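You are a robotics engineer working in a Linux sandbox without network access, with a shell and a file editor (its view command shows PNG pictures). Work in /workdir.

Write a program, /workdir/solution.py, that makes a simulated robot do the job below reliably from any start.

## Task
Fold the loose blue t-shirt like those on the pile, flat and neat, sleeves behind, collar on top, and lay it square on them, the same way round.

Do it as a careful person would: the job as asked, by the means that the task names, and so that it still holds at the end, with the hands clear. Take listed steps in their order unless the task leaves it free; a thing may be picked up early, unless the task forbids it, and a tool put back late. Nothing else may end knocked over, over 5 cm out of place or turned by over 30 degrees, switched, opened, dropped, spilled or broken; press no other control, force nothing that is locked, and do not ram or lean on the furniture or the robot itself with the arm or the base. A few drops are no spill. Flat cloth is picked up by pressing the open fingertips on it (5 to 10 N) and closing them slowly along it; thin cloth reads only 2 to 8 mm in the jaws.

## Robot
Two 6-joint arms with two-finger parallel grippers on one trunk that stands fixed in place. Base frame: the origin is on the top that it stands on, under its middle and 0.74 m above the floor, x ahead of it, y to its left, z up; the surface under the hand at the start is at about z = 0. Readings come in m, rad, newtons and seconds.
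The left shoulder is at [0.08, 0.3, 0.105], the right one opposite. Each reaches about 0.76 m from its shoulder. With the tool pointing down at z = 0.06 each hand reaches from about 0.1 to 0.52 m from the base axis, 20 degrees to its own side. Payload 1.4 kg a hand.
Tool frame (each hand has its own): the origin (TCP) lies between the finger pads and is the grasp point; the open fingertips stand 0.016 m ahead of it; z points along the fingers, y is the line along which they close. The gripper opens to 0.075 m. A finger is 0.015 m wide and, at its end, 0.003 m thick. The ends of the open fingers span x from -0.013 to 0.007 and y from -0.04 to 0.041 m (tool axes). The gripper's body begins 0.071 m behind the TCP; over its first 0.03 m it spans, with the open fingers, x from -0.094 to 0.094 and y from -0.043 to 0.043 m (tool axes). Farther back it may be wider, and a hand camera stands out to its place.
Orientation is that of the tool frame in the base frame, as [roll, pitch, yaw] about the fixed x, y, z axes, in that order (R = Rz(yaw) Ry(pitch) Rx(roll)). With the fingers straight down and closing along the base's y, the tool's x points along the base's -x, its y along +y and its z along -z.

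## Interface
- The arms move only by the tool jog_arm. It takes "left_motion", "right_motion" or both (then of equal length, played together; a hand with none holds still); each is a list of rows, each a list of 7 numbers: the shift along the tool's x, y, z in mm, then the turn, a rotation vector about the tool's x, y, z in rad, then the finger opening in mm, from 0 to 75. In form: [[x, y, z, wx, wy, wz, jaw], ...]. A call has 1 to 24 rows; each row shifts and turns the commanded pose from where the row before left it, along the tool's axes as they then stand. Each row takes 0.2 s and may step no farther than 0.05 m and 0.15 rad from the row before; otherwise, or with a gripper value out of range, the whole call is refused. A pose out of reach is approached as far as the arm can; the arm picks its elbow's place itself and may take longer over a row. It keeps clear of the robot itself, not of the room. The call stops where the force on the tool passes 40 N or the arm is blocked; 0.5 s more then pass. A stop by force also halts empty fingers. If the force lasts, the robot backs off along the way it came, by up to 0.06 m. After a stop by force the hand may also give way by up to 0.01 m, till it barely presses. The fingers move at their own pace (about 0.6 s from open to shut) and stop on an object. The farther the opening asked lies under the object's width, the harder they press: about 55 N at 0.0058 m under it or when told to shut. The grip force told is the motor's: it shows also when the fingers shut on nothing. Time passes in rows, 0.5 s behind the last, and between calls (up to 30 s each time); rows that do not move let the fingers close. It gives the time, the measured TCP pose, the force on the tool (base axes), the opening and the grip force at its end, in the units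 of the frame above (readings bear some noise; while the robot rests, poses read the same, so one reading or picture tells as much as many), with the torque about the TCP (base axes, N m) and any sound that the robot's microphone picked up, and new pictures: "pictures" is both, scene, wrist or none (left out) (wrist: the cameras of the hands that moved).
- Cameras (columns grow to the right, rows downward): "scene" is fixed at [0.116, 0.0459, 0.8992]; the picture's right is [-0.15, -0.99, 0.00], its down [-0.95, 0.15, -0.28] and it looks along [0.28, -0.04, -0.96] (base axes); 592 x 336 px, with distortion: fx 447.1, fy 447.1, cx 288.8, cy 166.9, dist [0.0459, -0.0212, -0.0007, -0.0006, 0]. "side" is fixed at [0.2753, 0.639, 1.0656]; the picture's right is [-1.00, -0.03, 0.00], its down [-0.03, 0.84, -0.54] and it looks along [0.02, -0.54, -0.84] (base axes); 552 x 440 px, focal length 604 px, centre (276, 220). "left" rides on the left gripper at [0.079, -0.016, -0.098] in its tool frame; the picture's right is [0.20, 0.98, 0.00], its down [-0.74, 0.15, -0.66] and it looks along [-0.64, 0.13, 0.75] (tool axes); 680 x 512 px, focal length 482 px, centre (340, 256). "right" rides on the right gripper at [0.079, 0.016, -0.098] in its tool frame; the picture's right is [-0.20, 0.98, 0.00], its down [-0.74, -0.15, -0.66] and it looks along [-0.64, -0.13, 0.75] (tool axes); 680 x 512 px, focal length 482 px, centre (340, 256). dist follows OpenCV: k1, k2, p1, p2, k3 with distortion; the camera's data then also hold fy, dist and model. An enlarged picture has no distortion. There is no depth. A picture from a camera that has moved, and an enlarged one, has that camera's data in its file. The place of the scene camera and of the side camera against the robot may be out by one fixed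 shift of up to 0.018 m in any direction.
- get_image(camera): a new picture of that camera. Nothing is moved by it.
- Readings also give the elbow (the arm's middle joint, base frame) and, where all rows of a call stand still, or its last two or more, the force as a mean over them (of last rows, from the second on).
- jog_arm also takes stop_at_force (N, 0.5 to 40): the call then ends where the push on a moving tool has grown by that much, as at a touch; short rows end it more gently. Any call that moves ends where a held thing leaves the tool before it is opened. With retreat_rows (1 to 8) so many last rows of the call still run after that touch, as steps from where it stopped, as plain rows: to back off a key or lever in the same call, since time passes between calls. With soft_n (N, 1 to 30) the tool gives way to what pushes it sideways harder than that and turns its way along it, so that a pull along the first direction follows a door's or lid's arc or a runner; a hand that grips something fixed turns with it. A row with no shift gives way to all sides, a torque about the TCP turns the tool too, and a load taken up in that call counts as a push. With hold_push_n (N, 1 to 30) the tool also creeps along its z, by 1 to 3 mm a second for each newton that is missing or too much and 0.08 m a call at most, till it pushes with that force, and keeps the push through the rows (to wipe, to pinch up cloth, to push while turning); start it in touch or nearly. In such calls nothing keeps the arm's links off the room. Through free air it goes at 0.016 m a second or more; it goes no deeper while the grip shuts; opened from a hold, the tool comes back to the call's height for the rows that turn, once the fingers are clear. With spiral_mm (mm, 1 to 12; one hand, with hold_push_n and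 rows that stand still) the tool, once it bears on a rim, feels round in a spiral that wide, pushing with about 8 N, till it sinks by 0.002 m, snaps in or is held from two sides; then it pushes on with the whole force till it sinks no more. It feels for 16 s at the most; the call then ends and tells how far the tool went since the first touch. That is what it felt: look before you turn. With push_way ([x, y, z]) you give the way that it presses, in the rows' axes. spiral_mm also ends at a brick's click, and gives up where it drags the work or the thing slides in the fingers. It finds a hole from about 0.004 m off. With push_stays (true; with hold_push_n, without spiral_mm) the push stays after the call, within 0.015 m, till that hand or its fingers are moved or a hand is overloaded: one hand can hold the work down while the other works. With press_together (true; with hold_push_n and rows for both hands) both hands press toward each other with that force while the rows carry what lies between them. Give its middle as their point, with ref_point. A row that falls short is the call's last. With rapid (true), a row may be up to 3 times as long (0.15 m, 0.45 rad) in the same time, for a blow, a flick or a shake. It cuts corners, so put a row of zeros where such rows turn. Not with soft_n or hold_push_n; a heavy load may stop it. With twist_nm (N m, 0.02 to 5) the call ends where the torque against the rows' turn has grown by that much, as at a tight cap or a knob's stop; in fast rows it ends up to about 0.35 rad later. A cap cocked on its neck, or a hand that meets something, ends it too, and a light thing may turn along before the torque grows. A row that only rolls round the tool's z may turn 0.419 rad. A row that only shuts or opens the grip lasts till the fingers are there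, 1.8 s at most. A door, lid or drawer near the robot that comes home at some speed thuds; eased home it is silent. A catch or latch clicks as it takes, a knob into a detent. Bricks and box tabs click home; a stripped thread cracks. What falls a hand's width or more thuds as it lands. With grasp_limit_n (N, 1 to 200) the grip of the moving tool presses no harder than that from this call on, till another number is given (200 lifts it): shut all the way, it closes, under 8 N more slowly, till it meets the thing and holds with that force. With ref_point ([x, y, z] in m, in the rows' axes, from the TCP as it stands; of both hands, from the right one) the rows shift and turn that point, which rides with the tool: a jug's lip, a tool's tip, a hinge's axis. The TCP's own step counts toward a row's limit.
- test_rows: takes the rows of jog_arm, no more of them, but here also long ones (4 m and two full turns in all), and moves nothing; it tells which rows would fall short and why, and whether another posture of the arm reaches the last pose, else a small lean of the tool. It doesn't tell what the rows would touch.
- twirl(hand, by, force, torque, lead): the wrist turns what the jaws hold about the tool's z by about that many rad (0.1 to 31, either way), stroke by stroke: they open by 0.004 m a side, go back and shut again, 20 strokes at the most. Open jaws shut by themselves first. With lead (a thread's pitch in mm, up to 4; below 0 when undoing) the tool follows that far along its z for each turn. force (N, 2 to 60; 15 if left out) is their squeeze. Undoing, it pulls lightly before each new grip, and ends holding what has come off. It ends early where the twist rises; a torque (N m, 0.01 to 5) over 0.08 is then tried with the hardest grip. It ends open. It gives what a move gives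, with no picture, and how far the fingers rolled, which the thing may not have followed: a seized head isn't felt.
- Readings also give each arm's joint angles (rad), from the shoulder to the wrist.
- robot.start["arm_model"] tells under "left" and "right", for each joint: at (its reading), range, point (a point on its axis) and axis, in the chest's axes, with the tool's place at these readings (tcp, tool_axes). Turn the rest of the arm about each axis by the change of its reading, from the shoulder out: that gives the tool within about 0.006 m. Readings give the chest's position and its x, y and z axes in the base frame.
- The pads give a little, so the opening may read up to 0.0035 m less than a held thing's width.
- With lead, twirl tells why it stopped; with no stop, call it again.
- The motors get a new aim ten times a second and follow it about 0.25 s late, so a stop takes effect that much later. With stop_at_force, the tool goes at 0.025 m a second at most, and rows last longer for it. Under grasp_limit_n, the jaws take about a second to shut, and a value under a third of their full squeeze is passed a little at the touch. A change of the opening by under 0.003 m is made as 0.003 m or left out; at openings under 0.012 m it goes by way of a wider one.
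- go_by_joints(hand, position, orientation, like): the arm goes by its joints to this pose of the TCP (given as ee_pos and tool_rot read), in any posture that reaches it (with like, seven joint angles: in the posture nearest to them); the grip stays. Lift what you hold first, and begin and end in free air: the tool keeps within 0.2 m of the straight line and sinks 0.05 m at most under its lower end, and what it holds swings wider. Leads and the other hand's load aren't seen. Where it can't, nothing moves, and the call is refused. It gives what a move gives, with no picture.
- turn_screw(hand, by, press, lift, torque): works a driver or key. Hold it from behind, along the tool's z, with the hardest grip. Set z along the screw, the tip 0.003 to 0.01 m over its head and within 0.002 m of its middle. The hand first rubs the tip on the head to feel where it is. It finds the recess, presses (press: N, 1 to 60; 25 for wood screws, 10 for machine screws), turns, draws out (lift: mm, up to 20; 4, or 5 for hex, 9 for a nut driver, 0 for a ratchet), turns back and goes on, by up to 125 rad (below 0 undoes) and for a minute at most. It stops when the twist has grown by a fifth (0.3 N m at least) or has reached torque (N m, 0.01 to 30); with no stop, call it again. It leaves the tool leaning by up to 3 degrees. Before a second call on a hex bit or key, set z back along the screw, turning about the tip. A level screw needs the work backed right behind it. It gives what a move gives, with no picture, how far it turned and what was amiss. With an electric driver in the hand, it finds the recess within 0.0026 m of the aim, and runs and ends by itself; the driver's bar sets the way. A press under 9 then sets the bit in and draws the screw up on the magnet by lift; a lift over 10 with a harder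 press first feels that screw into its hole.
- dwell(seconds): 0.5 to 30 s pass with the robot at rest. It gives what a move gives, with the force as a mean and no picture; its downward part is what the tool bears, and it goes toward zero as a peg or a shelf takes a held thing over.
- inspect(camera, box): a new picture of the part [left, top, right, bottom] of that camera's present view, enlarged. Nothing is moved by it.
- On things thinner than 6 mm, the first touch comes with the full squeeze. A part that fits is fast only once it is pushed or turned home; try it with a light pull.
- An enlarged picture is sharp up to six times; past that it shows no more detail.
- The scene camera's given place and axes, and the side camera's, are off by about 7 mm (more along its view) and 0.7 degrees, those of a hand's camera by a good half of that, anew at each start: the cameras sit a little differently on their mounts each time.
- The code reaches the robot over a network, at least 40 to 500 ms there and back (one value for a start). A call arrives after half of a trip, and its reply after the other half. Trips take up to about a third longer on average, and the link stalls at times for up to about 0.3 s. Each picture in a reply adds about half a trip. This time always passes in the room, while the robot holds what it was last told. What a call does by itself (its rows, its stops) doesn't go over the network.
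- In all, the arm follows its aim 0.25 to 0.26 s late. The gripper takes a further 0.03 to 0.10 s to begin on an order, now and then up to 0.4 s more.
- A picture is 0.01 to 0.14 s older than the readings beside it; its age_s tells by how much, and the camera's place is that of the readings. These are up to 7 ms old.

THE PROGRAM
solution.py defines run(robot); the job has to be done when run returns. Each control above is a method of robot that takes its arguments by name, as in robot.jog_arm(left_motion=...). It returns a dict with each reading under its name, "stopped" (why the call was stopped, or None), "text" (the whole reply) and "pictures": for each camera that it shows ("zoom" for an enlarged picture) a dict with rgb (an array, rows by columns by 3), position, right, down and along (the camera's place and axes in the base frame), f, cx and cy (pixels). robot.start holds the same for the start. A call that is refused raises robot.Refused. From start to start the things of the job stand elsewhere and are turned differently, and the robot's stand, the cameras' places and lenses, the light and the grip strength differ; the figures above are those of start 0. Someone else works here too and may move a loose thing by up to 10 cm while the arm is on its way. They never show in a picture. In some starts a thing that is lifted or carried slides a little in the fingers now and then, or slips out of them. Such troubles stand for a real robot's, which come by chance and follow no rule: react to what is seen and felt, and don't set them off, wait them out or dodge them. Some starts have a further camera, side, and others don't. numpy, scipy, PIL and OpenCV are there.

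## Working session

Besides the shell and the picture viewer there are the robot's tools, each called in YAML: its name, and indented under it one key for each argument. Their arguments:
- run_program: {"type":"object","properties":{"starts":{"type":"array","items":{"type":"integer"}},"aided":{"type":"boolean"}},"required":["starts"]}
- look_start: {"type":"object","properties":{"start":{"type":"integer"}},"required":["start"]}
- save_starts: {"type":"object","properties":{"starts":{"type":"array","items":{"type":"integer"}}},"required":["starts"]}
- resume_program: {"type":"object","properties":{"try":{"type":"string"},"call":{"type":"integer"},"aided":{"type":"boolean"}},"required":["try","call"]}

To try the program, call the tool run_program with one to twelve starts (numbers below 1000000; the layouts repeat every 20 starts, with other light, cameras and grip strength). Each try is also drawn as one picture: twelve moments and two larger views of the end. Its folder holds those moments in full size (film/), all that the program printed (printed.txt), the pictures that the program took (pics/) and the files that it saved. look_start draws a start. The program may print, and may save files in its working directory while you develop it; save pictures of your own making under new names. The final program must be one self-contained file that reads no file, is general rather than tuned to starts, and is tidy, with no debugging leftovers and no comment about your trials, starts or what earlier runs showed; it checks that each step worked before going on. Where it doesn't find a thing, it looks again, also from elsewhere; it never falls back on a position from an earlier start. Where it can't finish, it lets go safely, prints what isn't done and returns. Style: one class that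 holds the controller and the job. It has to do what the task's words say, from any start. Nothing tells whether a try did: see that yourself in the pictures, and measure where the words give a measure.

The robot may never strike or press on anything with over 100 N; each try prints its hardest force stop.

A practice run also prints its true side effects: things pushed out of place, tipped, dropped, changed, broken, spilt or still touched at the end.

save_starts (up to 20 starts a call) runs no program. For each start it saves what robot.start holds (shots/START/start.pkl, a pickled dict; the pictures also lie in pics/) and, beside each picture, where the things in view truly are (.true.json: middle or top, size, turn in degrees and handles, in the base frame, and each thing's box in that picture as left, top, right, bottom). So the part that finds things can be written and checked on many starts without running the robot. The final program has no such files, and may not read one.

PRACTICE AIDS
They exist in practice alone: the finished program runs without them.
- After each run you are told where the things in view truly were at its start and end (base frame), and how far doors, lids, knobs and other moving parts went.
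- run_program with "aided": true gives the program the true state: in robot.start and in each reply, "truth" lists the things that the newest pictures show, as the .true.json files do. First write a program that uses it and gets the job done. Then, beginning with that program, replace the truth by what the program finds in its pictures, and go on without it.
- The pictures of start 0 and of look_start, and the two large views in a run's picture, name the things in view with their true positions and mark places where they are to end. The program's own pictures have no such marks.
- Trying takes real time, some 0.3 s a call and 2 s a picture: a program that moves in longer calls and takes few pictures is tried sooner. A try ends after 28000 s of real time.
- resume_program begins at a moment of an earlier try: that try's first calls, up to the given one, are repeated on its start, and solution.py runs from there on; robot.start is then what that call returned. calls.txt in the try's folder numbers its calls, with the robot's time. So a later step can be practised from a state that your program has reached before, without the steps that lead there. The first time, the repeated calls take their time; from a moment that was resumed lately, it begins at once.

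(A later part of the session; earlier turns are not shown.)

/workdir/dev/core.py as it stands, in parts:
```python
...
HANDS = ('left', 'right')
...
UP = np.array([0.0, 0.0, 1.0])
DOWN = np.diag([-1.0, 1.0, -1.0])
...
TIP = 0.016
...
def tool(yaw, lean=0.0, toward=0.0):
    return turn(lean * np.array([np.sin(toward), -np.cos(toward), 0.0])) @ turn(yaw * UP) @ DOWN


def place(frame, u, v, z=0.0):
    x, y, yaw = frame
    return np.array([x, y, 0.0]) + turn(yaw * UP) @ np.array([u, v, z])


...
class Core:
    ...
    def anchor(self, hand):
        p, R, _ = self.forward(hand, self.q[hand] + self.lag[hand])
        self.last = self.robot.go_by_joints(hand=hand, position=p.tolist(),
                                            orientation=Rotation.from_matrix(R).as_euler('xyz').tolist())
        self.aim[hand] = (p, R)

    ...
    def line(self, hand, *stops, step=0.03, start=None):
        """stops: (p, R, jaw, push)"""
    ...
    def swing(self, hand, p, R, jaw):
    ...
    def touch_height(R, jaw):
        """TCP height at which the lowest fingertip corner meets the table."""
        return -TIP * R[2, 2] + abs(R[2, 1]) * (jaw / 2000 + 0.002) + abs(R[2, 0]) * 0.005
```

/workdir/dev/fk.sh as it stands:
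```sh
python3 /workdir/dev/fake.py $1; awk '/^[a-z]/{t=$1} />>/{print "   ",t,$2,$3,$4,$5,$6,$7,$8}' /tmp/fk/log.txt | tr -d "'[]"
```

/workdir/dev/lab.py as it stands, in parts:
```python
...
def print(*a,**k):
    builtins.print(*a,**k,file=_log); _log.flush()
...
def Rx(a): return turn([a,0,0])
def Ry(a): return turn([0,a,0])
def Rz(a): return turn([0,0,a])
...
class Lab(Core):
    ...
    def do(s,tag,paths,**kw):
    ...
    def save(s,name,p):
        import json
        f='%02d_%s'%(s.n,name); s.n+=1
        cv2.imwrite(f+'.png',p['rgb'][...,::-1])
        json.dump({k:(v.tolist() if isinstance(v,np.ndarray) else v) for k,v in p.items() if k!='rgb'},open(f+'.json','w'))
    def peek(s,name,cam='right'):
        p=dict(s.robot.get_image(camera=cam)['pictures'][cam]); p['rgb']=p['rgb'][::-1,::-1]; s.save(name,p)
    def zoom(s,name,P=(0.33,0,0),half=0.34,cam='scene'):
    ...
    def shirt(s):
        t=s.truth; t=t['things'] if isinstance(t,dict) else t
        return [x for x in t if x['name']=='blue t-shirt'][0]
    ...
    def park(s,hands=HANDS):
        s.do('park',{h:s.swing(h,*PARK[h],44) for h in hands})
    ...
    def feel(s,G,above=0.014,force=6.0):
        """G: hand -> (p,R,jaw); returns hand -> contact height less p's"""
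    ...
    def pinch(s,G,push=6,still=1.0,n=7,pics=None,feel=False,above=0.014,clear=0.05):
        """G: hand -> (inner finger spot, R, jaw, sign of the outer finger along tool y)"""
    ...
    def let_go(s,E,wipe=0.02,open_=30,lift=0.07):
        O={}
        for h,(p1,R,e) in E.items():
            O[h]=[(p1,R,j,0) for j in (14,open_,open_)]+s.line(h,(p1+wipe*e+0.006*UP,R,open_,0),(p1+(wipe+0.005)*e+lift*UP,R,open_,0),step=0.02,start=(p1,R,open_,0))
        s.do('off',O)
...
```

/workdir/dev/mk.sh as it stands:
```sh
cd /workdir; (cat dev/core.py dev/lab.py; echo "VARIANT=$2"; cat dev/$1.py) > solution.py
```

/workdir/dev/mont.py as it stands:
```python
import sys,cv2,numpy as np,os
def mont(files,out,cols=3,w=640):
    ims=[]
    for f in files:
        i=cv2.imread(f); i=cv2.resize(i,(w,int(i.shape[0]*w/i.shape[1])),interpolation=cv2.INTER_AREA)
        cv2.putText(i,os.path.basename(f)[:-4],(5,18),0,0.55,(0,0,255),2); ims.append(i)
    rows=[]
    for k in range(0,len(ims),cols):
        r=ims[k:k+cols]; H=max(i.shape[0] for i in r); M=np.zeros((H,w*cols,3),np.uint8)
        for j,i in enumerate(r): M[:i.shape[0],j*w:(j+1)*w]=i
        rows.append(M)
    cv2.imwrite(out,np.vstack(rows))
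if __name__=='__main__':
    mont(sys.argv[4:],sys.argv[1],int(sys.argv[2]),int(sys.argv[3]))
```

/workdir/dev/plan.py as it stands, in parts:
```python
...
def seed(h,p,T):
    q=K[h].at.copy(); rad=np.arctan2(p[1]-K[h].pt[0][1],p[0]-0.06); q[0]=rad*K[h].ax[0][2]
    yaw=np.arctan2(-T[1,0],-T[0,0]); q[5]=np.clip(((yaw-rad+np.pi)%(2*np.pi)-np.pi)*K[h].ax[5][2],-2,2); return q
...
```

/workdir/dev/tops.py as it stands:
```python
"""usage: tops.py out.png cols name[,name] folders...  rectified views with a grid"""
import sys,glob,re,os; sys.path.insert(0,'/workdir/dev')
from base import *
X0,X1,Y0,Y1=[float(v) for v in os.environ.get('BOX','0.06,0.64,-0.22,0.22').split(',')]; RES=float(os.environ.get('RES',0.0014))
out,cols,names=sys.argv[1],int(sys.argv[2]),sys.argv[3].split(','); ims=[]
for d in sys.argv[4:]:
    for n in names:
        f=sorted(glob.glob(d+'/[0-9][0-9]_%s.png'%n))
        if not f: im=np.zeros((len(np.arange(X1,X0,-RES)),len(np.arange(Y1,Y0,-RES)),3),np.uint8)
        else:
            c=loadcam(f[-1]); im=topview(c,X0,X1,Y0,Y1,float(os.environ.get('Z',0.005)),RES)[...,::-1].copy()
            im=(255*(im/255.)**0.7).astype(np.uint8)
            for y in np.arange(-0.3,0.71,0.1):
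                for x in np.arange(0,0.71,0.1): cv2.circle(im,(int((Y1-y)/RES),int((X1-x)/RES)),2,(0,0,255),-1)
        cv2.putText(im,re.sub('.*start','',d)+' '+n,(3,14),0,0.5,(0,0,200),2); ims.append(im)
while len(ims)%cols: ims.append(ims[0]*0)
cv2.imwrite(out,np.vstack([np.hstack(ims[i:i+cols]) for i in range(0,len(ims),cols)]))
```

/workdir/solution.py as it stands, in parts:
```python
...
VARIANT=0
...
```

run_program:
  starts: [0,1,2,3,4,5,6,7,8,9,10,11]
  aided: true

```text
start 0: the program ran to its end; ended at 122 s after 48 calls; force stops 2, the hardest at 40 N; side effects: none; picture: runs/016_start0/film.png
truly, at the start (base frame, m): blue t-shirt middle [0.364, 0.051, 0.002], its own corners (two of the hem, then the upper outer ends) [[0.141, -0.126, 0.002], [0.125, 0.207, 0.002], [0.467, 0.309, 0.003], [0.491, -0.195, 0.003]], the middle of its top edge [0.567, 0.061, 0.002], 100% lying open; folded blue t-shirt middle [0.236, 0.496, 0.031], turned -62.0 degrees; folded blue t-shirt middle [0.239, 0.484, 0.01], turned -64.0 degrees
truly, at the end (base frame, m): blue t-shirt middle [0.383, 0.253, 0.025], its own corners (two of the hem, then the upper outer ends) [[0.545, 0.231, 0.002], [0.419, 0.287, 0.011], [0.359, 0.239, 0.021], [0.417, 0.226, 0.022]], the middle of its top edge [0.431, 0.282, 0.036], 23% lying open; folded blue t-shirt middle [0.236, 0.496, 0.031], turned -62.0 degrees; folded blue t-shirt middle [0.239, 0.484, 0.01], turned -64.0 degrees

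start 1: the program ran to its end; ended at 106 s after 48 calls; force stops 0; side effects: none; picture: runs/016_start1/film.png
truly, at the start (base frame, m): blue t-shirt middle [0.369, -0.043, 0.002], its own corners (two of the hem, then the upper outer ends) [[0.165, -0.242, 0.002], [0.115, 0.087, 0.002], [0.445, 0.224, 0.003], [0.52, -0.275, 0.003]], the middle of its top edge [0.57, -0.013, 0.002], 100% lying open; folded blue t-shirt middle [0.235, 0.492, 0.031], turned -84.0 degrees; folded blue t-shirt middle [0.237, 0.488, 0.01], turned -87.0 degrees
truly, at the end (base frame, m): blue t-shirt middle [0.394, 0.169, 0.021], its own corners (two of the hem, then the upper outer ends) [[0.491, 0.171, 0.012], [0.45, 0.074, 0.002], [0.415, 0.198, 0.016], [0.445, 0.229, 0.01]], the middle of its top edge [0.478, 0.156, 0.002], 23% lying open; folded blue t-shirt middle [0.235, 0.492, 0.031], turned -84.0 degrees; folded blue t-shirt middle [0.237, 0.488, 0.01], turned -87.0 degrees

start 2: the program ran to its end; ended at 103 s after 50 calls; force stops 0; side effects: none; picture: runs/016_start2/film.png
truly, at the start (base frame, m): blue t-shirt middle [0.317, 0.018, 0.002], its own corners (two of the hem, then the upper outer ends) [[0.046, -0.072, 0.002], [0.145, 0.246, 0.002], [0.502, 0.225, 0.003], [0.351, -0.257, 0.003]], the middle of its top edge [0.51, -0.042, 0.002], 100% lying open; folded blue t-shirt middle [0.255, 0.529, 0.031], turned -62.0 degrees; folded blue t-shirt middle [0.257, 0.517, 0.01], turned -65.0 degrees
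truly, at the end (base frame, m): blue t-shirt middle [0.378, 0.07, 0.024], its own corners (two of the hem, then the upper outer ends) [[0.416, -0.009, 0.017], [0.451, 0.016, 0.001], [0.428, 0.085, 0.006], [0.427, 0.059, 0.031]], the middle of its top edge [0.483, 0.094, 0.002], 21% lying open; folded blue t-shirt middle [0.255, 0.529, 0.031], turned -62.0 degrees; folded blue t-shirt middle [0.257, 0.517, 0.01], turned -65.0 degrees

start 3: the program ran to its end; ended at 127 s after 47 calls; force stops 0; side effects: none; picture: runs/016_start3/film.png
truly, at the start (base frame, m): blue t-shirt middle [0.305, 0.012, 0.002], its own corners (two of the hem, then the upper outer ends) [[0.124, -0.209, 0.002], [0.038, 0.112, 0.002], [0.35, 0.285, 0.003], [0.481, -0.202, 0.003]], the middle of its top edge [0.501, 0.064, 0.002], 100% lying open; folded blue t-shirt middle [0.277, 0.518, 0.031], turned -85.0 degrees; folded blue t-shirt middle [0.279, 0.513, 0.01], turned -87.0 degrees
truly, at the end (base frame, m): blue t-shirt middle [0.375, 0.126, 0.021], its own corners (two of the hem, then the upper outer ends) [[0.445, 0.065, 0.01], [0.266, 0.131, 0.018], [0.392, 0.107, 0.022], [0.375, 0.066, 0.001]], the middle of its top edge [0.473, 0.16, 0.024], 23% lying open; folded blue t-shirt middle [0.277, 0.518, 0.031], turned -85.0 degrees; folded blue t-shirt middle [0.279, 0.513, 0.01], turned -87.0 degrees

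start 4: the program ran to its end; ended at 109 s after 52 calls; force stops 0; side effects: none; picture: runs/016_start4/film.png
truly, at the start (base frame, m): blue t-shirt middle [0.329, -0.058, 0.002], its own corners (two of the hem, then the upper outer ends) [[0.153, -0.283, 0.002], [0.06, 0.037, 0.002], [0.369, 0.216, 0.003], [0.509, -0.269, 0.003]], the middle of its top edge [0.524, -0.002, 0.002], 100% lying open; folded blue t-shirt middle [0.317, 0.372, 0.031], turned -115.0 degrees; folded blue t-shirt middle [0.31, 0.37, 0.01], turned -118.0 degrees
truly, at the end (base frame, m): blue t-shirt middle [0.399, 0.128, 0.019], its own corners (two of the hem, then the upper outer ends) [[0.286, 0.229, 0.006], [0.322, 0.041, 0.002], [0.382, 0.121, 0.023], [0.46, 0.135, 0.014]], the middle of its top edge [0.443, 0.051, 0.002], 26% lying open; folded blue t-shirt middle [0.317, 0.372, 0.031], turned -115.0 degrees; folded blue t-shirt middle [0.31, 0.37, 0.01], turned -118.0 degrees

start 5: the program ran to its end; ended at 107 s after 48 calls; force stops 0; side effects: none; picture: runs/016_start5/film.png
truly, at the start (base frame, m): blue t-shirt middle [0.44, 0.081, 0.002], its own corners (two of the hem, then the upper outer ends) [[0.233, -0.115, 0.002], [0.188, 0.215, 0.002], [0.52, 0.346, 0.003], [0.588, -0.154, 0.003]], the middle of its top edge [0.641, 0.108, 0.002], 100% lying open; folded blue t-shirt middle [0.241, 0.469, 0.031], turned -74.0 degrees; folded blue t-shirt middle [0.243, 0.466, 0.01], turned -77.0 degrees
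truly, at the end (base frame, m): blue t-shirt middle [0.419, 0.119, 0.025], its own corners (two of the hem, then the upper outer ends) [[0.578, 0.129, 0.017], [0.522, 0.014, 0.003], [0.404, 0.153, 0.038], [0.499, 0.115, 0.018]], the middle of its top edge [0.464, 0.113, 0.04], 27% lying open; folded blue t-shirt middle [0.241, 0.469, 0.031], turned -74.0 degrees; folded blue t-shirt middle [0.243, 0.466, 0.01], turned -77.0 degrees

start 6: the program ran to its end; ended at 119 s after 53 calls; force stops 0; side effects: none; picture: runs/016_start6/film.png
truly, at the start (base frame, m): blue t-shirt middle [0.337, -0.035, 0.002], its own corners (two of the hem, then the upper outer ends) [[0.08, -0.158, 0.002], [0.139, 0.17, 0.002], [0.495, 0.193, 0.003], [0.405, -0.304, 0.003]], the middle of its top edge [0.537, -0.071, 0.002], 100% lying open; folded blue t-shirt middle [0.297, 0.416, 0.031], turned -104.0 degrees; folded blue t-shirt middle [0.293, 0.407, 0.01], turned -107.0 degrees
truly, at the end (base frame, m): blue t-shirt middle [0.41, 0.097, 0.022], its own corners (two of the hem, then the upper outer ends) [[0.378, 0.164, 0.002], [0.338, 0.012, 0.01], [0.414, 0.086, 0.009], [0.491, 0.14, 0.023]], the middle of its top edge [0.467, 0.042, 0.002], 21% lying open; folded blue t-shirt middle [0.297, 0.416, 0.031], turned -104.0 degrees; folded blue t-shirt middle [0.293, 0.407, 0.01], turned -107.0 degrees

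start 7: the program ran to its end; ended at 109 s after 48 calls; force stops 0; side effects: none; picture: runs/016_start7/film.png
truly, at the start (base frame, m): blue t-shirt middle [0.378, 0.01, 0.002], its own corners (two of the hem, then the upper outer ends) [[0.202, -0.215, 0.002], [0.109, 0.105, 0.002], [0.418, 0.284, 0.003], [0.558, -0.201, 0.003]], the middle of its top edge [0.573, 0.066, 0.002], 100% lying open; folded blue t-shirt middle [0.24, 0.534, 0.031], turned -61.0 degrees; folded blue t-shirt middle [0.242, 0.523, 0.01], turned -64.0 degrees
truly, at the end (base frame, m): blue t-shirt middle [0.39, 0.131, 0.02], its own corners (two of the hem, then the upper outer ends) [[0.485, 0.034, 0.002], [0.496, 0.11, 0.015], [0.388, 0.144, 0.037], [0.393, 0.206, 0.028]], the middle of its top edge [0.451, 0.106, 0.045], 25% lying open; folded blue t-shirt middle [0.24, 0.534, 0.031], turned -61.0 degrees; folded blue t-shirt middle [0.242, 0.523, 0.01], turned -64.0 degrees

start 8: the program ran to its end; ended at 118 s after 50 calls; force stops 0; side effects: none; picture: runs/016_start8/film.png
truly, at the start (base frame, m): blue t-shirt middle [0.414, 0.0, 0.002], its own corners (two of the hem, then the upper outer ends) [[0.208, -0.198, 0.002], [0.161, 0.132, 0.002], [0.492, 0.266, 0.003], [0.563, -0.234, 0.003]], the middle of its top edge [0.615, 0.028, 0.002], 100% lying open; folded blue t-shirt middle [0.241, 0.47, 0.031], turned -96.0 degrees; folded blue t-shirt middle [0.239, 0.457, 0.01], turned -99.0 degrees
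truly, at the end (base frame, m): blue t-shirt middle [0.483, 0.019, 0.013], its own corners (two of the hem, then the upper outer ends) [[0.595, -0.025, 0.016], [0.562, 0.07, 0.021], [0.522, 0.005, 0.017], [0.502, 0.085, 0.01]], the middle of its top edge [0.583, 0.025, 0.002], 24% lying open; folded blue t-shirt middle [0.241, 0.47, 0.031], turned -96.0 degrees; folded blue t-shirt middle [0.239, 0.457, 0.01], turned -99.0 degrees

start 9: the program ran to its end; ended at 108 s after 49 calls; force stops 0; side effects: none; picture: runs/016_start9/film.png
truly, at the start (base frame, m): blue t-shirt middle [0.356, -0.066, 0.002], its own corners (two of the hem, then the upper outer ends) [[0.113, -0.216, 0.002], [0.137, 0.116, 0.002], [0.488, 0.177, 0.003], [0.453, -0.326, 0.003]], the middle of its top edge [0.558, -0.081, 0.002], 100% lying open; folded blue t-shirt middle [0.313, 0.448, 0.031], turned -87.0 degrees; folded blue t-shirt middle [0.313, 0.441, 0.01], turned -90.0 degrees
truly, at the end (base frame, m): blue t-shirt middle [0.396, 0.13, 0.021], its own corners (two of the hem, then the upper outer ends) [[0.457, 0.043, 0.008], [0.478, 0.102, 0.011], [0.404, 0.151, 0.03], [0.425, 0.185, 0.026]], the middle of its top edge [0.457, 0.093, 0.018], 23% lying open; folded blue t-shirt middle [0.313, 0.448, 0.031], turned -87.0 degrees; folded blue t-shirt middle [0.313, 0.441, 0.01], turned -90.0 degrees
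truly, parts that move: right small pail handle turns from 0 (shut) to 266 (open) degrees: -0 at the start, -0 to -0 on the way, -0 at the end

start 10: the program ran to its end; ended at 113 s after 47 calls; force stops 0; side effects: none; picture: runs/016_start10/film.png
truly, at the start (base frame, m): blue t-shirt middle [0.496, 0.056, 0.002], its own corners (two of the hem, then the upper outer ends) [[0.292, -0.144, 0.002], [0.242, 0.186, 0.002], [0.57, 0.321, 0.002], [0.648, -0.176, 0.003]], the middle of its top edge [0.697, 0.087, 0.002], 100% lying open; folded blue t-shirt middle [0.27, 0.468, 0.031], turned -122.0 degrees; folded blue t-shirt middle [0.263, 0.466, 0.01], turned -125.0 degrees
truly, at the end (base frame, m): blue t-shirt middle [0.388, 0.117, 0.017], its own corners (two of the hem, then the upper outer ends) [[0.382, -0.003, 0.004], [0.483, 0.038, 0.001], [0.417, 0.137, 0.008], [0.443, 0.207, 0.019]], the middle of its top edge [0.482, 0.114, 0.002], 30% lying open; folded blue t-shirt middle [0.27, 0.468, 0.031], turned -122.0 degrees; folded blue t-shirt middle [0.263, 0.466, 0.01], turned -125.0 degrees

start 11: the program ran to its end; ended at 108 s after 49 calls; force stops 0; side effects: none; picture: runs/016_start11/film.png
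truly, at the start (base frame, m): blue t-shirt middle [0.413, 0.043, 0.002], its own corners (two of the hem, then the upper outer ends) [[0.189, -0.133, 0.002], [0.175, 0.199, 0.002], [0.517, 0.3, 0.003], [0.539, -0.204, 0.003]], the middle of its top edge [0.616, 0.052, 0.002], 100% lying open; folded blue t-shirt middle [0.28, 0.39, 0.031], turned -75.0 degrees; folded blue t-shirt middle [0.282, 0.387, 0.01], turned -77.0 degrees
truly, at the end (base frame, m): blue t-shirt middle [0.387, 0.099, 0.021], its own corners (two of the hem, then the upper outer ends) [[0.472, 0.171, 0.002], [0.467, 0.022, 0.007], [0.39, 0.146, 0.015], [0.447, 0.117, 0.014]], the middle of its top edge [0.478, 0.12, 0.007], 23% lying open; folded blue t-shirt middle [0.28, 0.39, 0.031], turned -75.0 degrees; folded blue t-shirt middle [0.282, 0.387, 0.01], turned -77.0 degrees
```

```bash
cd /workdir; BOX=0.24,0.64,-0.13,0.29 RES=0.0016 python3 dev/tops.py tmp/m.png 6 half,laid runs/016_start{0,1,2,3,4,5,6,7,8,9,10,11}; cat > dev/err.sh <<'E'
for d in "$@"; do k=${d##*start}; echo -n "$k jaws"; grep -A2 -E '^(arc|lay) ' $d/log.txt | grep -oE ' w[0-9.]+' | tr -d '\n'; echo; grep -E 'stopped|>>' $d/log.txt | cut -c1-130 | head -3; done
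E
sh dev/err.sh runs/016_start{0,1,2,3,4,5,6,7,8,9,10,11}; grep feel runs/016_start{0,3,8}/log.txt
```

```text
0 jaws w2.1 w2.7 w2.7 w4.5 w0.9
off rt233 t46.7 stopped in row 2 (right hand): the force on the tool passed its limit at 40 N (the readings are from after the sto
    >> ['left hand out of reach, approached as far as the arm can: row 8 (row 8: joint 4 at its end (1 is at the shoulder); short 
    >> ['left hand out of reach, approached as far as the arm can: row 4 (row 4: joint 4 at its end (1 is at the shoulder); short 
1 jaws w2.0 w2.0 w2.6 w5.0 w3.6
2 jaws w2.5 w1.7 w2.2 w0.0 w3.9
3 jaws w2.4 w2.4 w0.0 w1.3 w3.4
4 jaws w2.5 w2.5 w0.0 w3.1 w3.8
arc rt346 t65.6 stopped in row 6 (left hand): the held thing left the tool; the commanded pose is now the measured one
5 jaws w2.3 w1.6 w2.0 w3.1 w1.6
6 jaws w2.4 w2.9 w1.0 w0.0 w8.2
7 jaws w2.9 w1.8 w4.3 w2.5 w2.9
8 jaws w2.1 w2.1 w2.3 w3.1 w0.0
9 jaws w2.2 w1.8 w2.2 w1.0 w2.5
10 jaws w2.9 w1.6 w1.8 w0.0 w2.9
11 jaws w2.2 w1.6 w1.9 w1.3 w4.8
runs/016_start0/log.txt:feel l16/18/2 r16/17/14 l12/15/3 r16/17/10 l7/13/4 r16/17/11 l3/12/6 r16/17/11
runs/016_start0/log.txt:feel l22/26/1 l13/19/2 l4/12/3 l-5/9/5 l-14/7/11
runs/016_start3/log.txt:feel l16/14/2 r16/13/1 l12/11/3 r12/11/3 l7/9/5 r7/6/3 l3/8/12 r3/6/10
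runs/016_start3/log.txt:feel l22/23/2 l14/18/2 l6/10/3 l-2/6/6
runs/016_start8/log.txt:feel l16/16/3 r16/14/2 l11/12/1 r12/11/3 l7/8/3 r7/8/3 l3/5/4 r3/2/3 l-2/2/5 r-2/-0/3 l-6/1/6 r-6/-1/8
runs/016_start8/log.txt:feel l22/23/2 l13/16/3 l4/11/2 l-5/5/5 l-14/3/7
```

View /workdir/tmp/m.png

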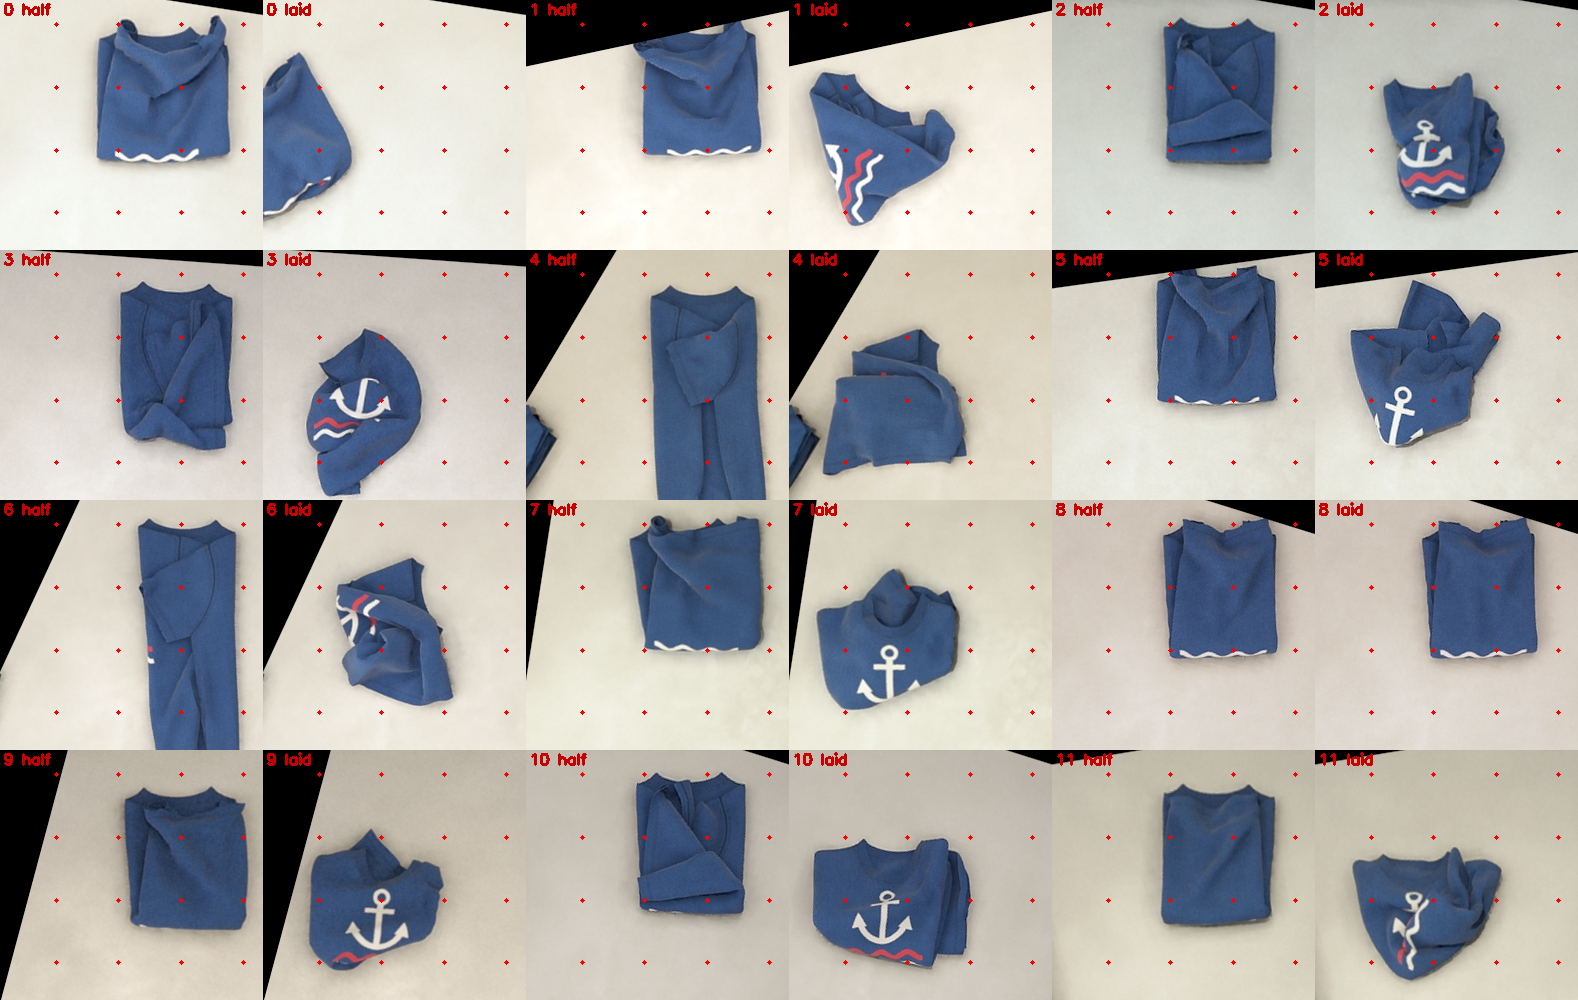

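```bash
cd /workdir; python3 - <<'E'
import json,numpy as np,pickle,sys
sys.path.insert(0,'dev')
P=[]
for k in range(20):
    t=json.load(open('shots/%d/pics/000_scene.true.json'%k))['things']+json.load(open('shots/%d/pics/000_side.true.json'%k))['things']
    p=max([x for x in t if x['name'].startswith('folded')],key=lambda x:x['centre'][2]); c=np.array(p['centre'][:2]); a=np.radians(p['yaw']+90); d=np.array([np.cos(a),np.sin(a)]); e=np.array([-d[1],d[0]])
    P.append([*c,a]); b=np.array([0.06,-0.3]); f=lambda u,v:np.linalg.norm(c+u*d+v*e-b)
    print(k,'psi %3.0f'%np.degrees(a),'near %.2f mid %.2f far %.2f'%(f(-0.1,-0.08),f(0,-0.08),f(0.09,-0.08)))
np.save('dev/piles.npy',P)
from plan import *
for z in (0.07,0.25):
  for lean in (0.5,0.8,1.0,1.2,1.4,1.57):
    best=0
    for r in np.arange(0.5,0.82,0.005):
        a=1.2; p=np.array([0.06+r*np.cos(a),-0.3+r*np.sin(a),z]); T=tool(a,lean,a)
        q,e=K['right'].ik(p,T,seed('right',p,T),margin=0.02,it=80)
        if e<1e-3: best=r; qq=q
    print(z,lean,round(best,3),qq.round(2))
print(K['right'].rng)
E
```

```text
0 psi  28 near 0.69 mid 0.76 far 0.82
1 psi   6 near 0.71 mid 0.74 far 0.77
2 psi  28 near 0.73 mid 0.79 far 0.86
3 psi   5 near 0.74 mid 0.77 far 0.81
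4 psi -25 near 0.66 mid 0.64 far 0.64
5 psi  16 near 0.67 mid 0.72 far 0.77
6 psi -14 near 0.67 mid 0.67 far 0.69
7 psi  29 near 0.73 mid 0.79 far 0.86
8 psi  -6 near 0.70 mid 0.71 far 0.73
9 psi   3 near 0.68 mid 0.72 far 0.76
10 psi -32 near 0.76 mid 0.72 far 0.70
11 psi  15 near 0.60 mid 0.66 far 0.72
12 psi  30 near 0.74 mid 0.81 far 0.89
13 psi   1 near 0.70 mid 0.72 far 0.75
14 psi  14 near 0.57 mid 0.62 far 0.68
15 psi  19 near 0.67 mid 0.72 far 0.78
16 psi -29 near 0.72 mid 0.69 far 0.67
17 psi  -2 near 0.71 mid 0.73 far 0.76
18 psi  13 near 0.73 mid 0.77 far 0.81
19 psi  -1 near 0.66 mid 0.68 far 0.71
0.07 0.5 0.575 [1.2  1.18 0.24 1.22 1.57 0.  ]
0.07 0.8 0.65 [1.2  1.17 0.39 0.78 1.57 0.  ]
0.07 1.0 0.695 [1.2  1.21 0.45 0.48 1.57 0.  ]
0.07 1.2 0.735 [1.2  1.33 0.37 0.25 1.57 0.  ]
0.07 1.4 0.76 [ 1.2   1.36  0.47 -0.09  1.57  0.  ]
0.07 1.57 0.775 [ 1.2   1.48  0.4  -0.3   1.57  0.  ]
0.25 0.5 0 [ 1.2   1.48  0.4  -0.3   1.57  0.  ]
0.25 0.8 0.545 [1.2  0.76 0.4  1.18 1.57 0.  ]
0.25 1.0 0.61 [1.2  0.89 0.3  0.95 1.57 0.  ]
0.25 1.2 0.665 [1.2  0.95 0.38 0.62 1.57 0.  ]
0.25 1.4 0.71 [1.2  1.02 0.41 0.3  1.57 0.  ]
0.25 1.57 0.74 [1.2  1.14 0.35 0.08 1.57 0.  ]
[[-2.58309  3.01942]
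 [-1.53589  2.05949]
 [ 0.03491  3.05433]
 [-1.53589  1.53589]
 [ 0.03491  3.10669]
 [-2.05949  2.05949]]
```

```bash
cd /workdir; python3 dev/mont.py tmp/m.png 3 500 runs/016_start{1,5,7,9,11,10}/*_hang.png
```

```text
(no output)
```

View /workdir/tmp/m.png

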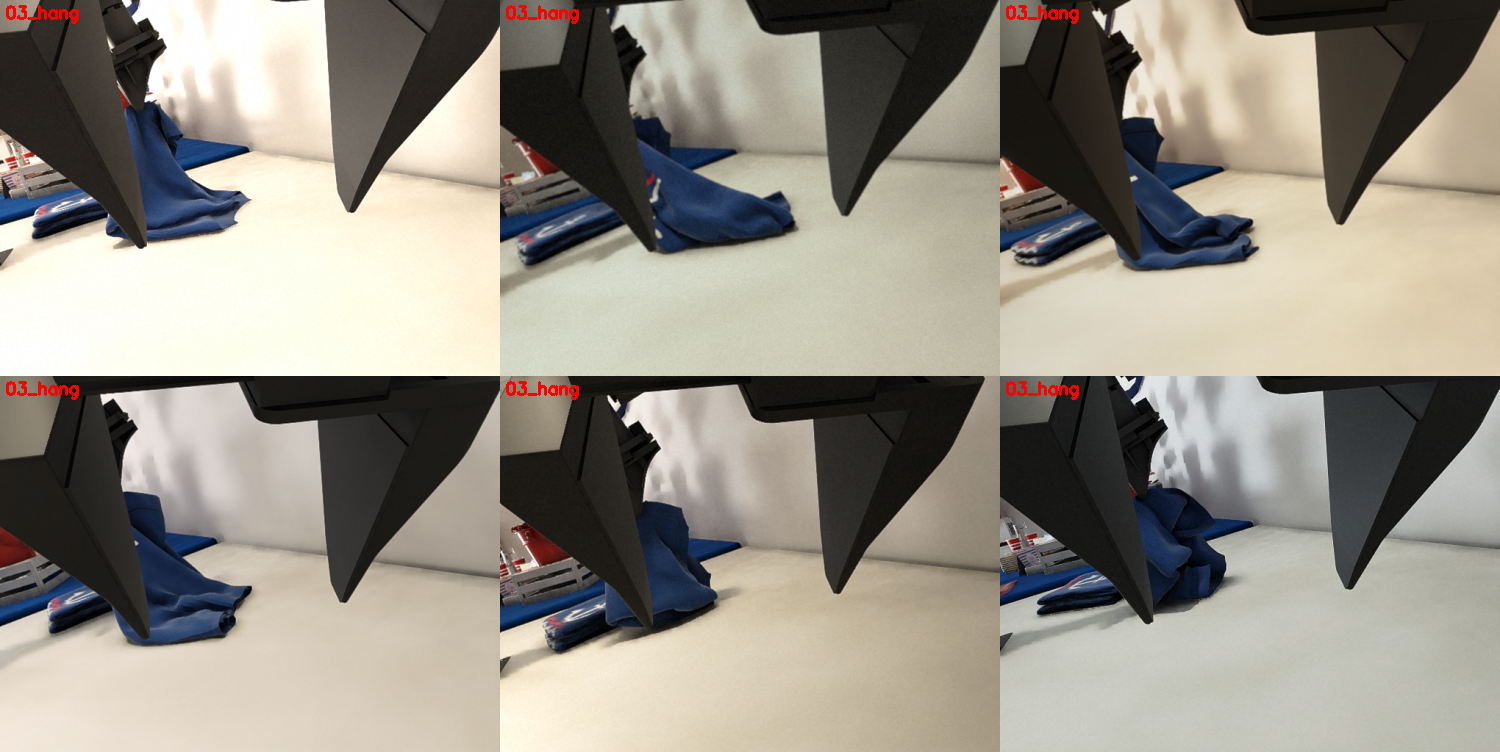

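```bash
cd /workdir; grep -n inspect runs/016_start8/calls.txt; grep -E '^(W|\[)' runs/016_start8/log.txt; grep '^half' runs/016_start8/log.txt | cut -c1-250; cat > dev/e14.py <<'E'
def run(robot):
    if 'arm_model' not in robot.start:
        import pickle; robot.start['arm_model']=pickle.load(open('/workdir/shots/8/start.pkl','rb'))['arm_model']
    b=Lab(robot); b.scene=None; h='left'; V=VARIANT
    for g in HANDS: b.anchor(g)
    C=np.array([0.48,0.022,0.0]); Pf=np.array([0.241,0.47,np.radians(-6)])
    gp=np.array(V['grip']); n=gp/np.linalg.norm(gp); head=np.arctan2(n[1],n[0])
    e=place([0,0,Pf[2]],*n)
    B=np.array([*(Pf[:2]-e[:2]*V['back']),Pf[2]]); print(B)
    # one-hand slide
    T=tool(0.0,0.15,0.0); g=(0.0,0.03); z=b.touch_height(T,75)
    b.do('over',{h:b.swing(h,place(C,*g,0.08),T,75)})
    z+=b.feel({h:(place(C,*g,z),T,75)},0.022)[h]
    P=[(place(C+(B-C)*t,*g,z),Rz((B-C)[2]*t)@T,75,3) for t in np.linspace(0,1,16)]
    b.do('slide',{h:P}); b.do('up',{h:[(*P[-1][:3],0)]+b.line(h,(P[-1][0]+0.07*UP,P[-1][1],75,0))}); b.park([h]); b.zoom('slid',P=(0.33,0.2,0))
    t=b.shirt(); B[:2]=t['centre'][:2]; B[0]-=0.003
    b.do('obs',{'right':b.swing('right',np.array([0.33,-0.08,0.14]),tool(1.2,0.7,1.2),75)})
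    yaw=B[2]+head-np.pi/2
    R0=Rz(yaw)@Rx(-V.get('tilt',0.12))@DOWN
    p0=b.pinch({h:(place(B,*(gp-n*V.get('depth',0.04))),R0,66,1)},push=4,feel=True,above=0.022,clear=0.06)[h]
    b.peek('a')
    R1=Rz(yaw)@Rx(-V.get('tau',0.3))@DOWN; H=V['H']
    end=place(Pf,*(gp-n*0.015)); start=p0*[1,1,0]
    pt=lambda t,z:(start+(end-start)*t+UP*z-TIP*R1[:,2],R1,0,0)
    b.do('lift',{h:b.line(h,pt(0.12,H*0.8),pt(0.3,H),step=0.02)}); b.peek('b')
    b.do('lay',{h:b.line(h,pt(0.6,H),step=0.02)}); b.peek('c')
    b.do('lay',{h:b.line(h,pt(0.85,max(0.075,H-0.02)),pt(1,0.06),step=0.02)}); b.peek('d')
    b.let_go({h:(*pt(1,0.06)[:2],e)},open_=40,wipe=0.015,lift=0.1)
    b.do('away',{h:b.line(h,(np.array([0.25,0.3,0.2]),tool(0.3,0.3,0),44,0))}); b.peek('e')
    b.do('away',{h:b.swing(h,np.array([0.3,0.1,0.14]),tool(-0.6,0.1,-0.6),44)}); b.zoom('laid',P=(0.28,0.42,0),half=0.22)
    b.zoom('side',P=(0.26,0.42,0),half=0.22,cam='side') if 'side' in robot.start['pictures'] else 0
E
sh dev/mk.sh e14 "dict(grip=(-0.105,0.088),back=0.33,H=0.08)"; sh dev/fk.sh 8
```

```text
8:8 11.7 s inspect
21:21 51.2 s inspect
34:34 83.0 s inspect
50:50 117.8 s inspect
[0.159 0.005 0.031]
W [(70, -85), (76, -82), (82, -81), (84, -83), (88, -86)] u 0 448
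W [(90, -80), (93, -77), (96, -80)] u 230 450
half {'name': 'blue t-shirt', 'centre': [0.483, 0.013, 0.014], 'corners': [[0.602, -0.056, 0.017], [0.575, 0.107, 0.009], [0.386, 0.094, 0.014], [0.394, -0.07, 0.012]], 'top_z': 0.045, 'own_corners': [[0.594, -0.034, 0.016], [0.565, 0.062, 0.02], [0.
    over n8 ik0 pair241 body113 tab131 xmax609 ymin-21
    near n3 ik0 pair241 body140 tab84 xmax602 ymin-26
    slide n16 ik0 pair242 body162 tab70 xmax605 ymin-26
    up n4 ik0 pair467 body144 tab77 xmax605 ymin214
    park n10 ik0 pair506 body68 tab160 xmax588 ymin253
    obs n12 ik0 pair382 body116 tab132 xmax549 ymin-350
    over n11 ik0 pair86 body80 tab146 xmax479 ymin20
    near n2 ik0 pair97 body175 tab99 xmax440 ymin24
    press n1 ik0 pair99 body174 tab89 xmax440 ymin26
    close n9 ik0 pair71 body174 tab77 xmax463 ymin3
    lift n10 ik0 pair88 body116 tab93 xmax453 ymin23
    lay n8 ik0 pair257 body35 tab148 xmax382 ymin186
    lay n11 ik0 pair379 body34 tab132 xmax312 ymin235
    off n9 ik0 pair406 body110 tab132 xmax222 ymin255
    away n10 ik0 pair309 body52 tab220 xmax355 ymin208
    away n9 ik0 pair61 body74 tab199 xmax432 ymin-6
```

```bash
cd /workdir; python3 - <<'E'
s=open('dev/e14.py').read()
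s=s.replace("R1=Rz(yaw)@Rx(-V.get('tau',0.3))@DOWN","R1=Rz(yaw)@Rx(-V.get('tau',0.1))@Ry(0.2)@DOWN").replace("[0.33,-0.08,0.14]","[0.33,-0.1,0.14]")
s=s.replace("t=b.shirt(); B[:2]=t['centre'][:2]; B[0]-=0.003","t=b.shirt(); B[:2]=t['centre'][:2] if t['lies_open']<0.5 else B[:2]; B[0]-=0.003")
s=s.replace("    b.do('away',{h:b.swing(h,np.array([0.3,0.1,0.14]),tool(-0.6,0.1,-0.6),44)})","    b.park(['right']); b.do('away',{h:b.swing(h,np.array([0.3,0.1,0.14]),tool(-0.6,0.1,-0.6),44)})")
open('dev/e14.py','w').write(s)
E
sh dev/mk.sh e14 "dict(grip=(-0.105,0.088),back=0.33,H=0.08)"; sh dev/fk.sh 8 | tail -11
```

```text
    over n7 ik0 pair321 body87 tab145 xmax512 ymin255
    near n2 ik0 pair325 body153 tab98 xmax508 ymin255
    press n1 ik0 pair330 body160 tab90 xmax509 ymin255
    close n9 ik0 pair308 body163 tab77 xmax534 ymin235
    lift n8 ik0 pair324 body96 tab94 xmax533 ymin252
    lay n6 ik0 pair396 body74 tab143 xmax458 ymin255
    lay n8 ik0 pair412 body74 tab124 xmax372 ymin255
    off n9 ik0 pair420 body105 tab124 xmax268 ymin255
    away n10 ik0 pair329 body52 tab235 xmax350 ymin220
    park n13 ik0 pair340 body76 tab136 xmax444 ymin-352
    away n9 ik0 pair262 body74 tab199 xmax432 ymin-6
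```

resume_program:
  try: "runs/016_start8"
  call: 34
  aided: true

```text
start 8: the program ran to its end; ended at 143 s after 37 calls; force stops 0; side effects: none; picture: runs/017_start8/film.png
truly, at the start (base frame, m): blue t-shirt middle [0.414, 0.0, 0.002], its own corners (two of the hem, then the upper outer ends) [[0.208, -0.198, 0.002], [0.161, 0.132, 0.002], [0.492, 0.266, 0.003], [0.563, -0.234, 0.003]], the middle of its top edge [0.615, 0.028, 0.002], 100% lying open; folded blue t-shirt middle [0.241, 0.47, 0.031], turned -96.0 degrees; folded blue t-shirt middle [0.239, 0.457, 0.01], turned -99.0 degrees
truly, at the end (base frame, m): blue t-shirt middle [0.223, 0.477, 0.054], its own corners (two of the hem, then the upper outer ends) [[0.321, 0.404, 0.055], [0.316, 0.508, 0.061], [0.257, 0.452, 0.058], [0.258, 0.538, 0.053]], the middle of its top edge [0.324, 0.455, 0.043], 24% lying open; folded blue t-shirt middle [0.238, 0.458, 0.01], turned -99.0 degrees; folded blue t-shirt middle [0.236, 0.477, 0.031], turned -96.0 degrees
truly, parts that move: right small pail handle turns from 0 (shut) to 266 (open) degrees: -0 at the start, -0 to -0 on the way, -0 at the end
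```

```bash
cd /workdir; d=runs/017_start8; cut -c1-130 $d/log.txt | grep -A1 -E '^(feel|close|lift|lay)' | grep -v '^--'; python3 dev/mont.py tmp/m.png 4 400 $d/0[0-9]_*.png
```

```text
feel l22/17/-1 l13/17/2 l5/9/5 l-4/8/6 l-13/7/8
slide rt60 t97.5 
feel l22/23/2 l18/21/4 l13/16/2 l9/12/3 l4/8/2 l-0/3/3 l-4/0/6
press rt99 t115.1 
close rt113 t118.1 
    l p[406.6 286.7  21.4] err[-3.6  3.6  5.3] rot[0.5 0.8 0.6] F[-7.5, 1.5, 4.9] w3.4 g54
lift rt125 t120.8 
    l p[336.8 369.1  92.8] err[ 1.6  0.3 -2.8] rot[0.4 0.7 0.1] F[6.2, 1.5, 1.4] w3.4 g53
lay rt139 t123.0 
    l p[259.1 449.4  93.8] err[ 0.1 -1.8 -1.8] rot[-0.6  0.7  0.4] F[4.6, 3.7, 1.4] w3.4 g52
lay rt155 t125.6 
    l p[159.3 560.6  78. ] err[ 1.9 -0.4  2.4] rot[ 0.5 -0.6  0.3] F[-1.6, -7.3, -1.7] w3.4 g53
```

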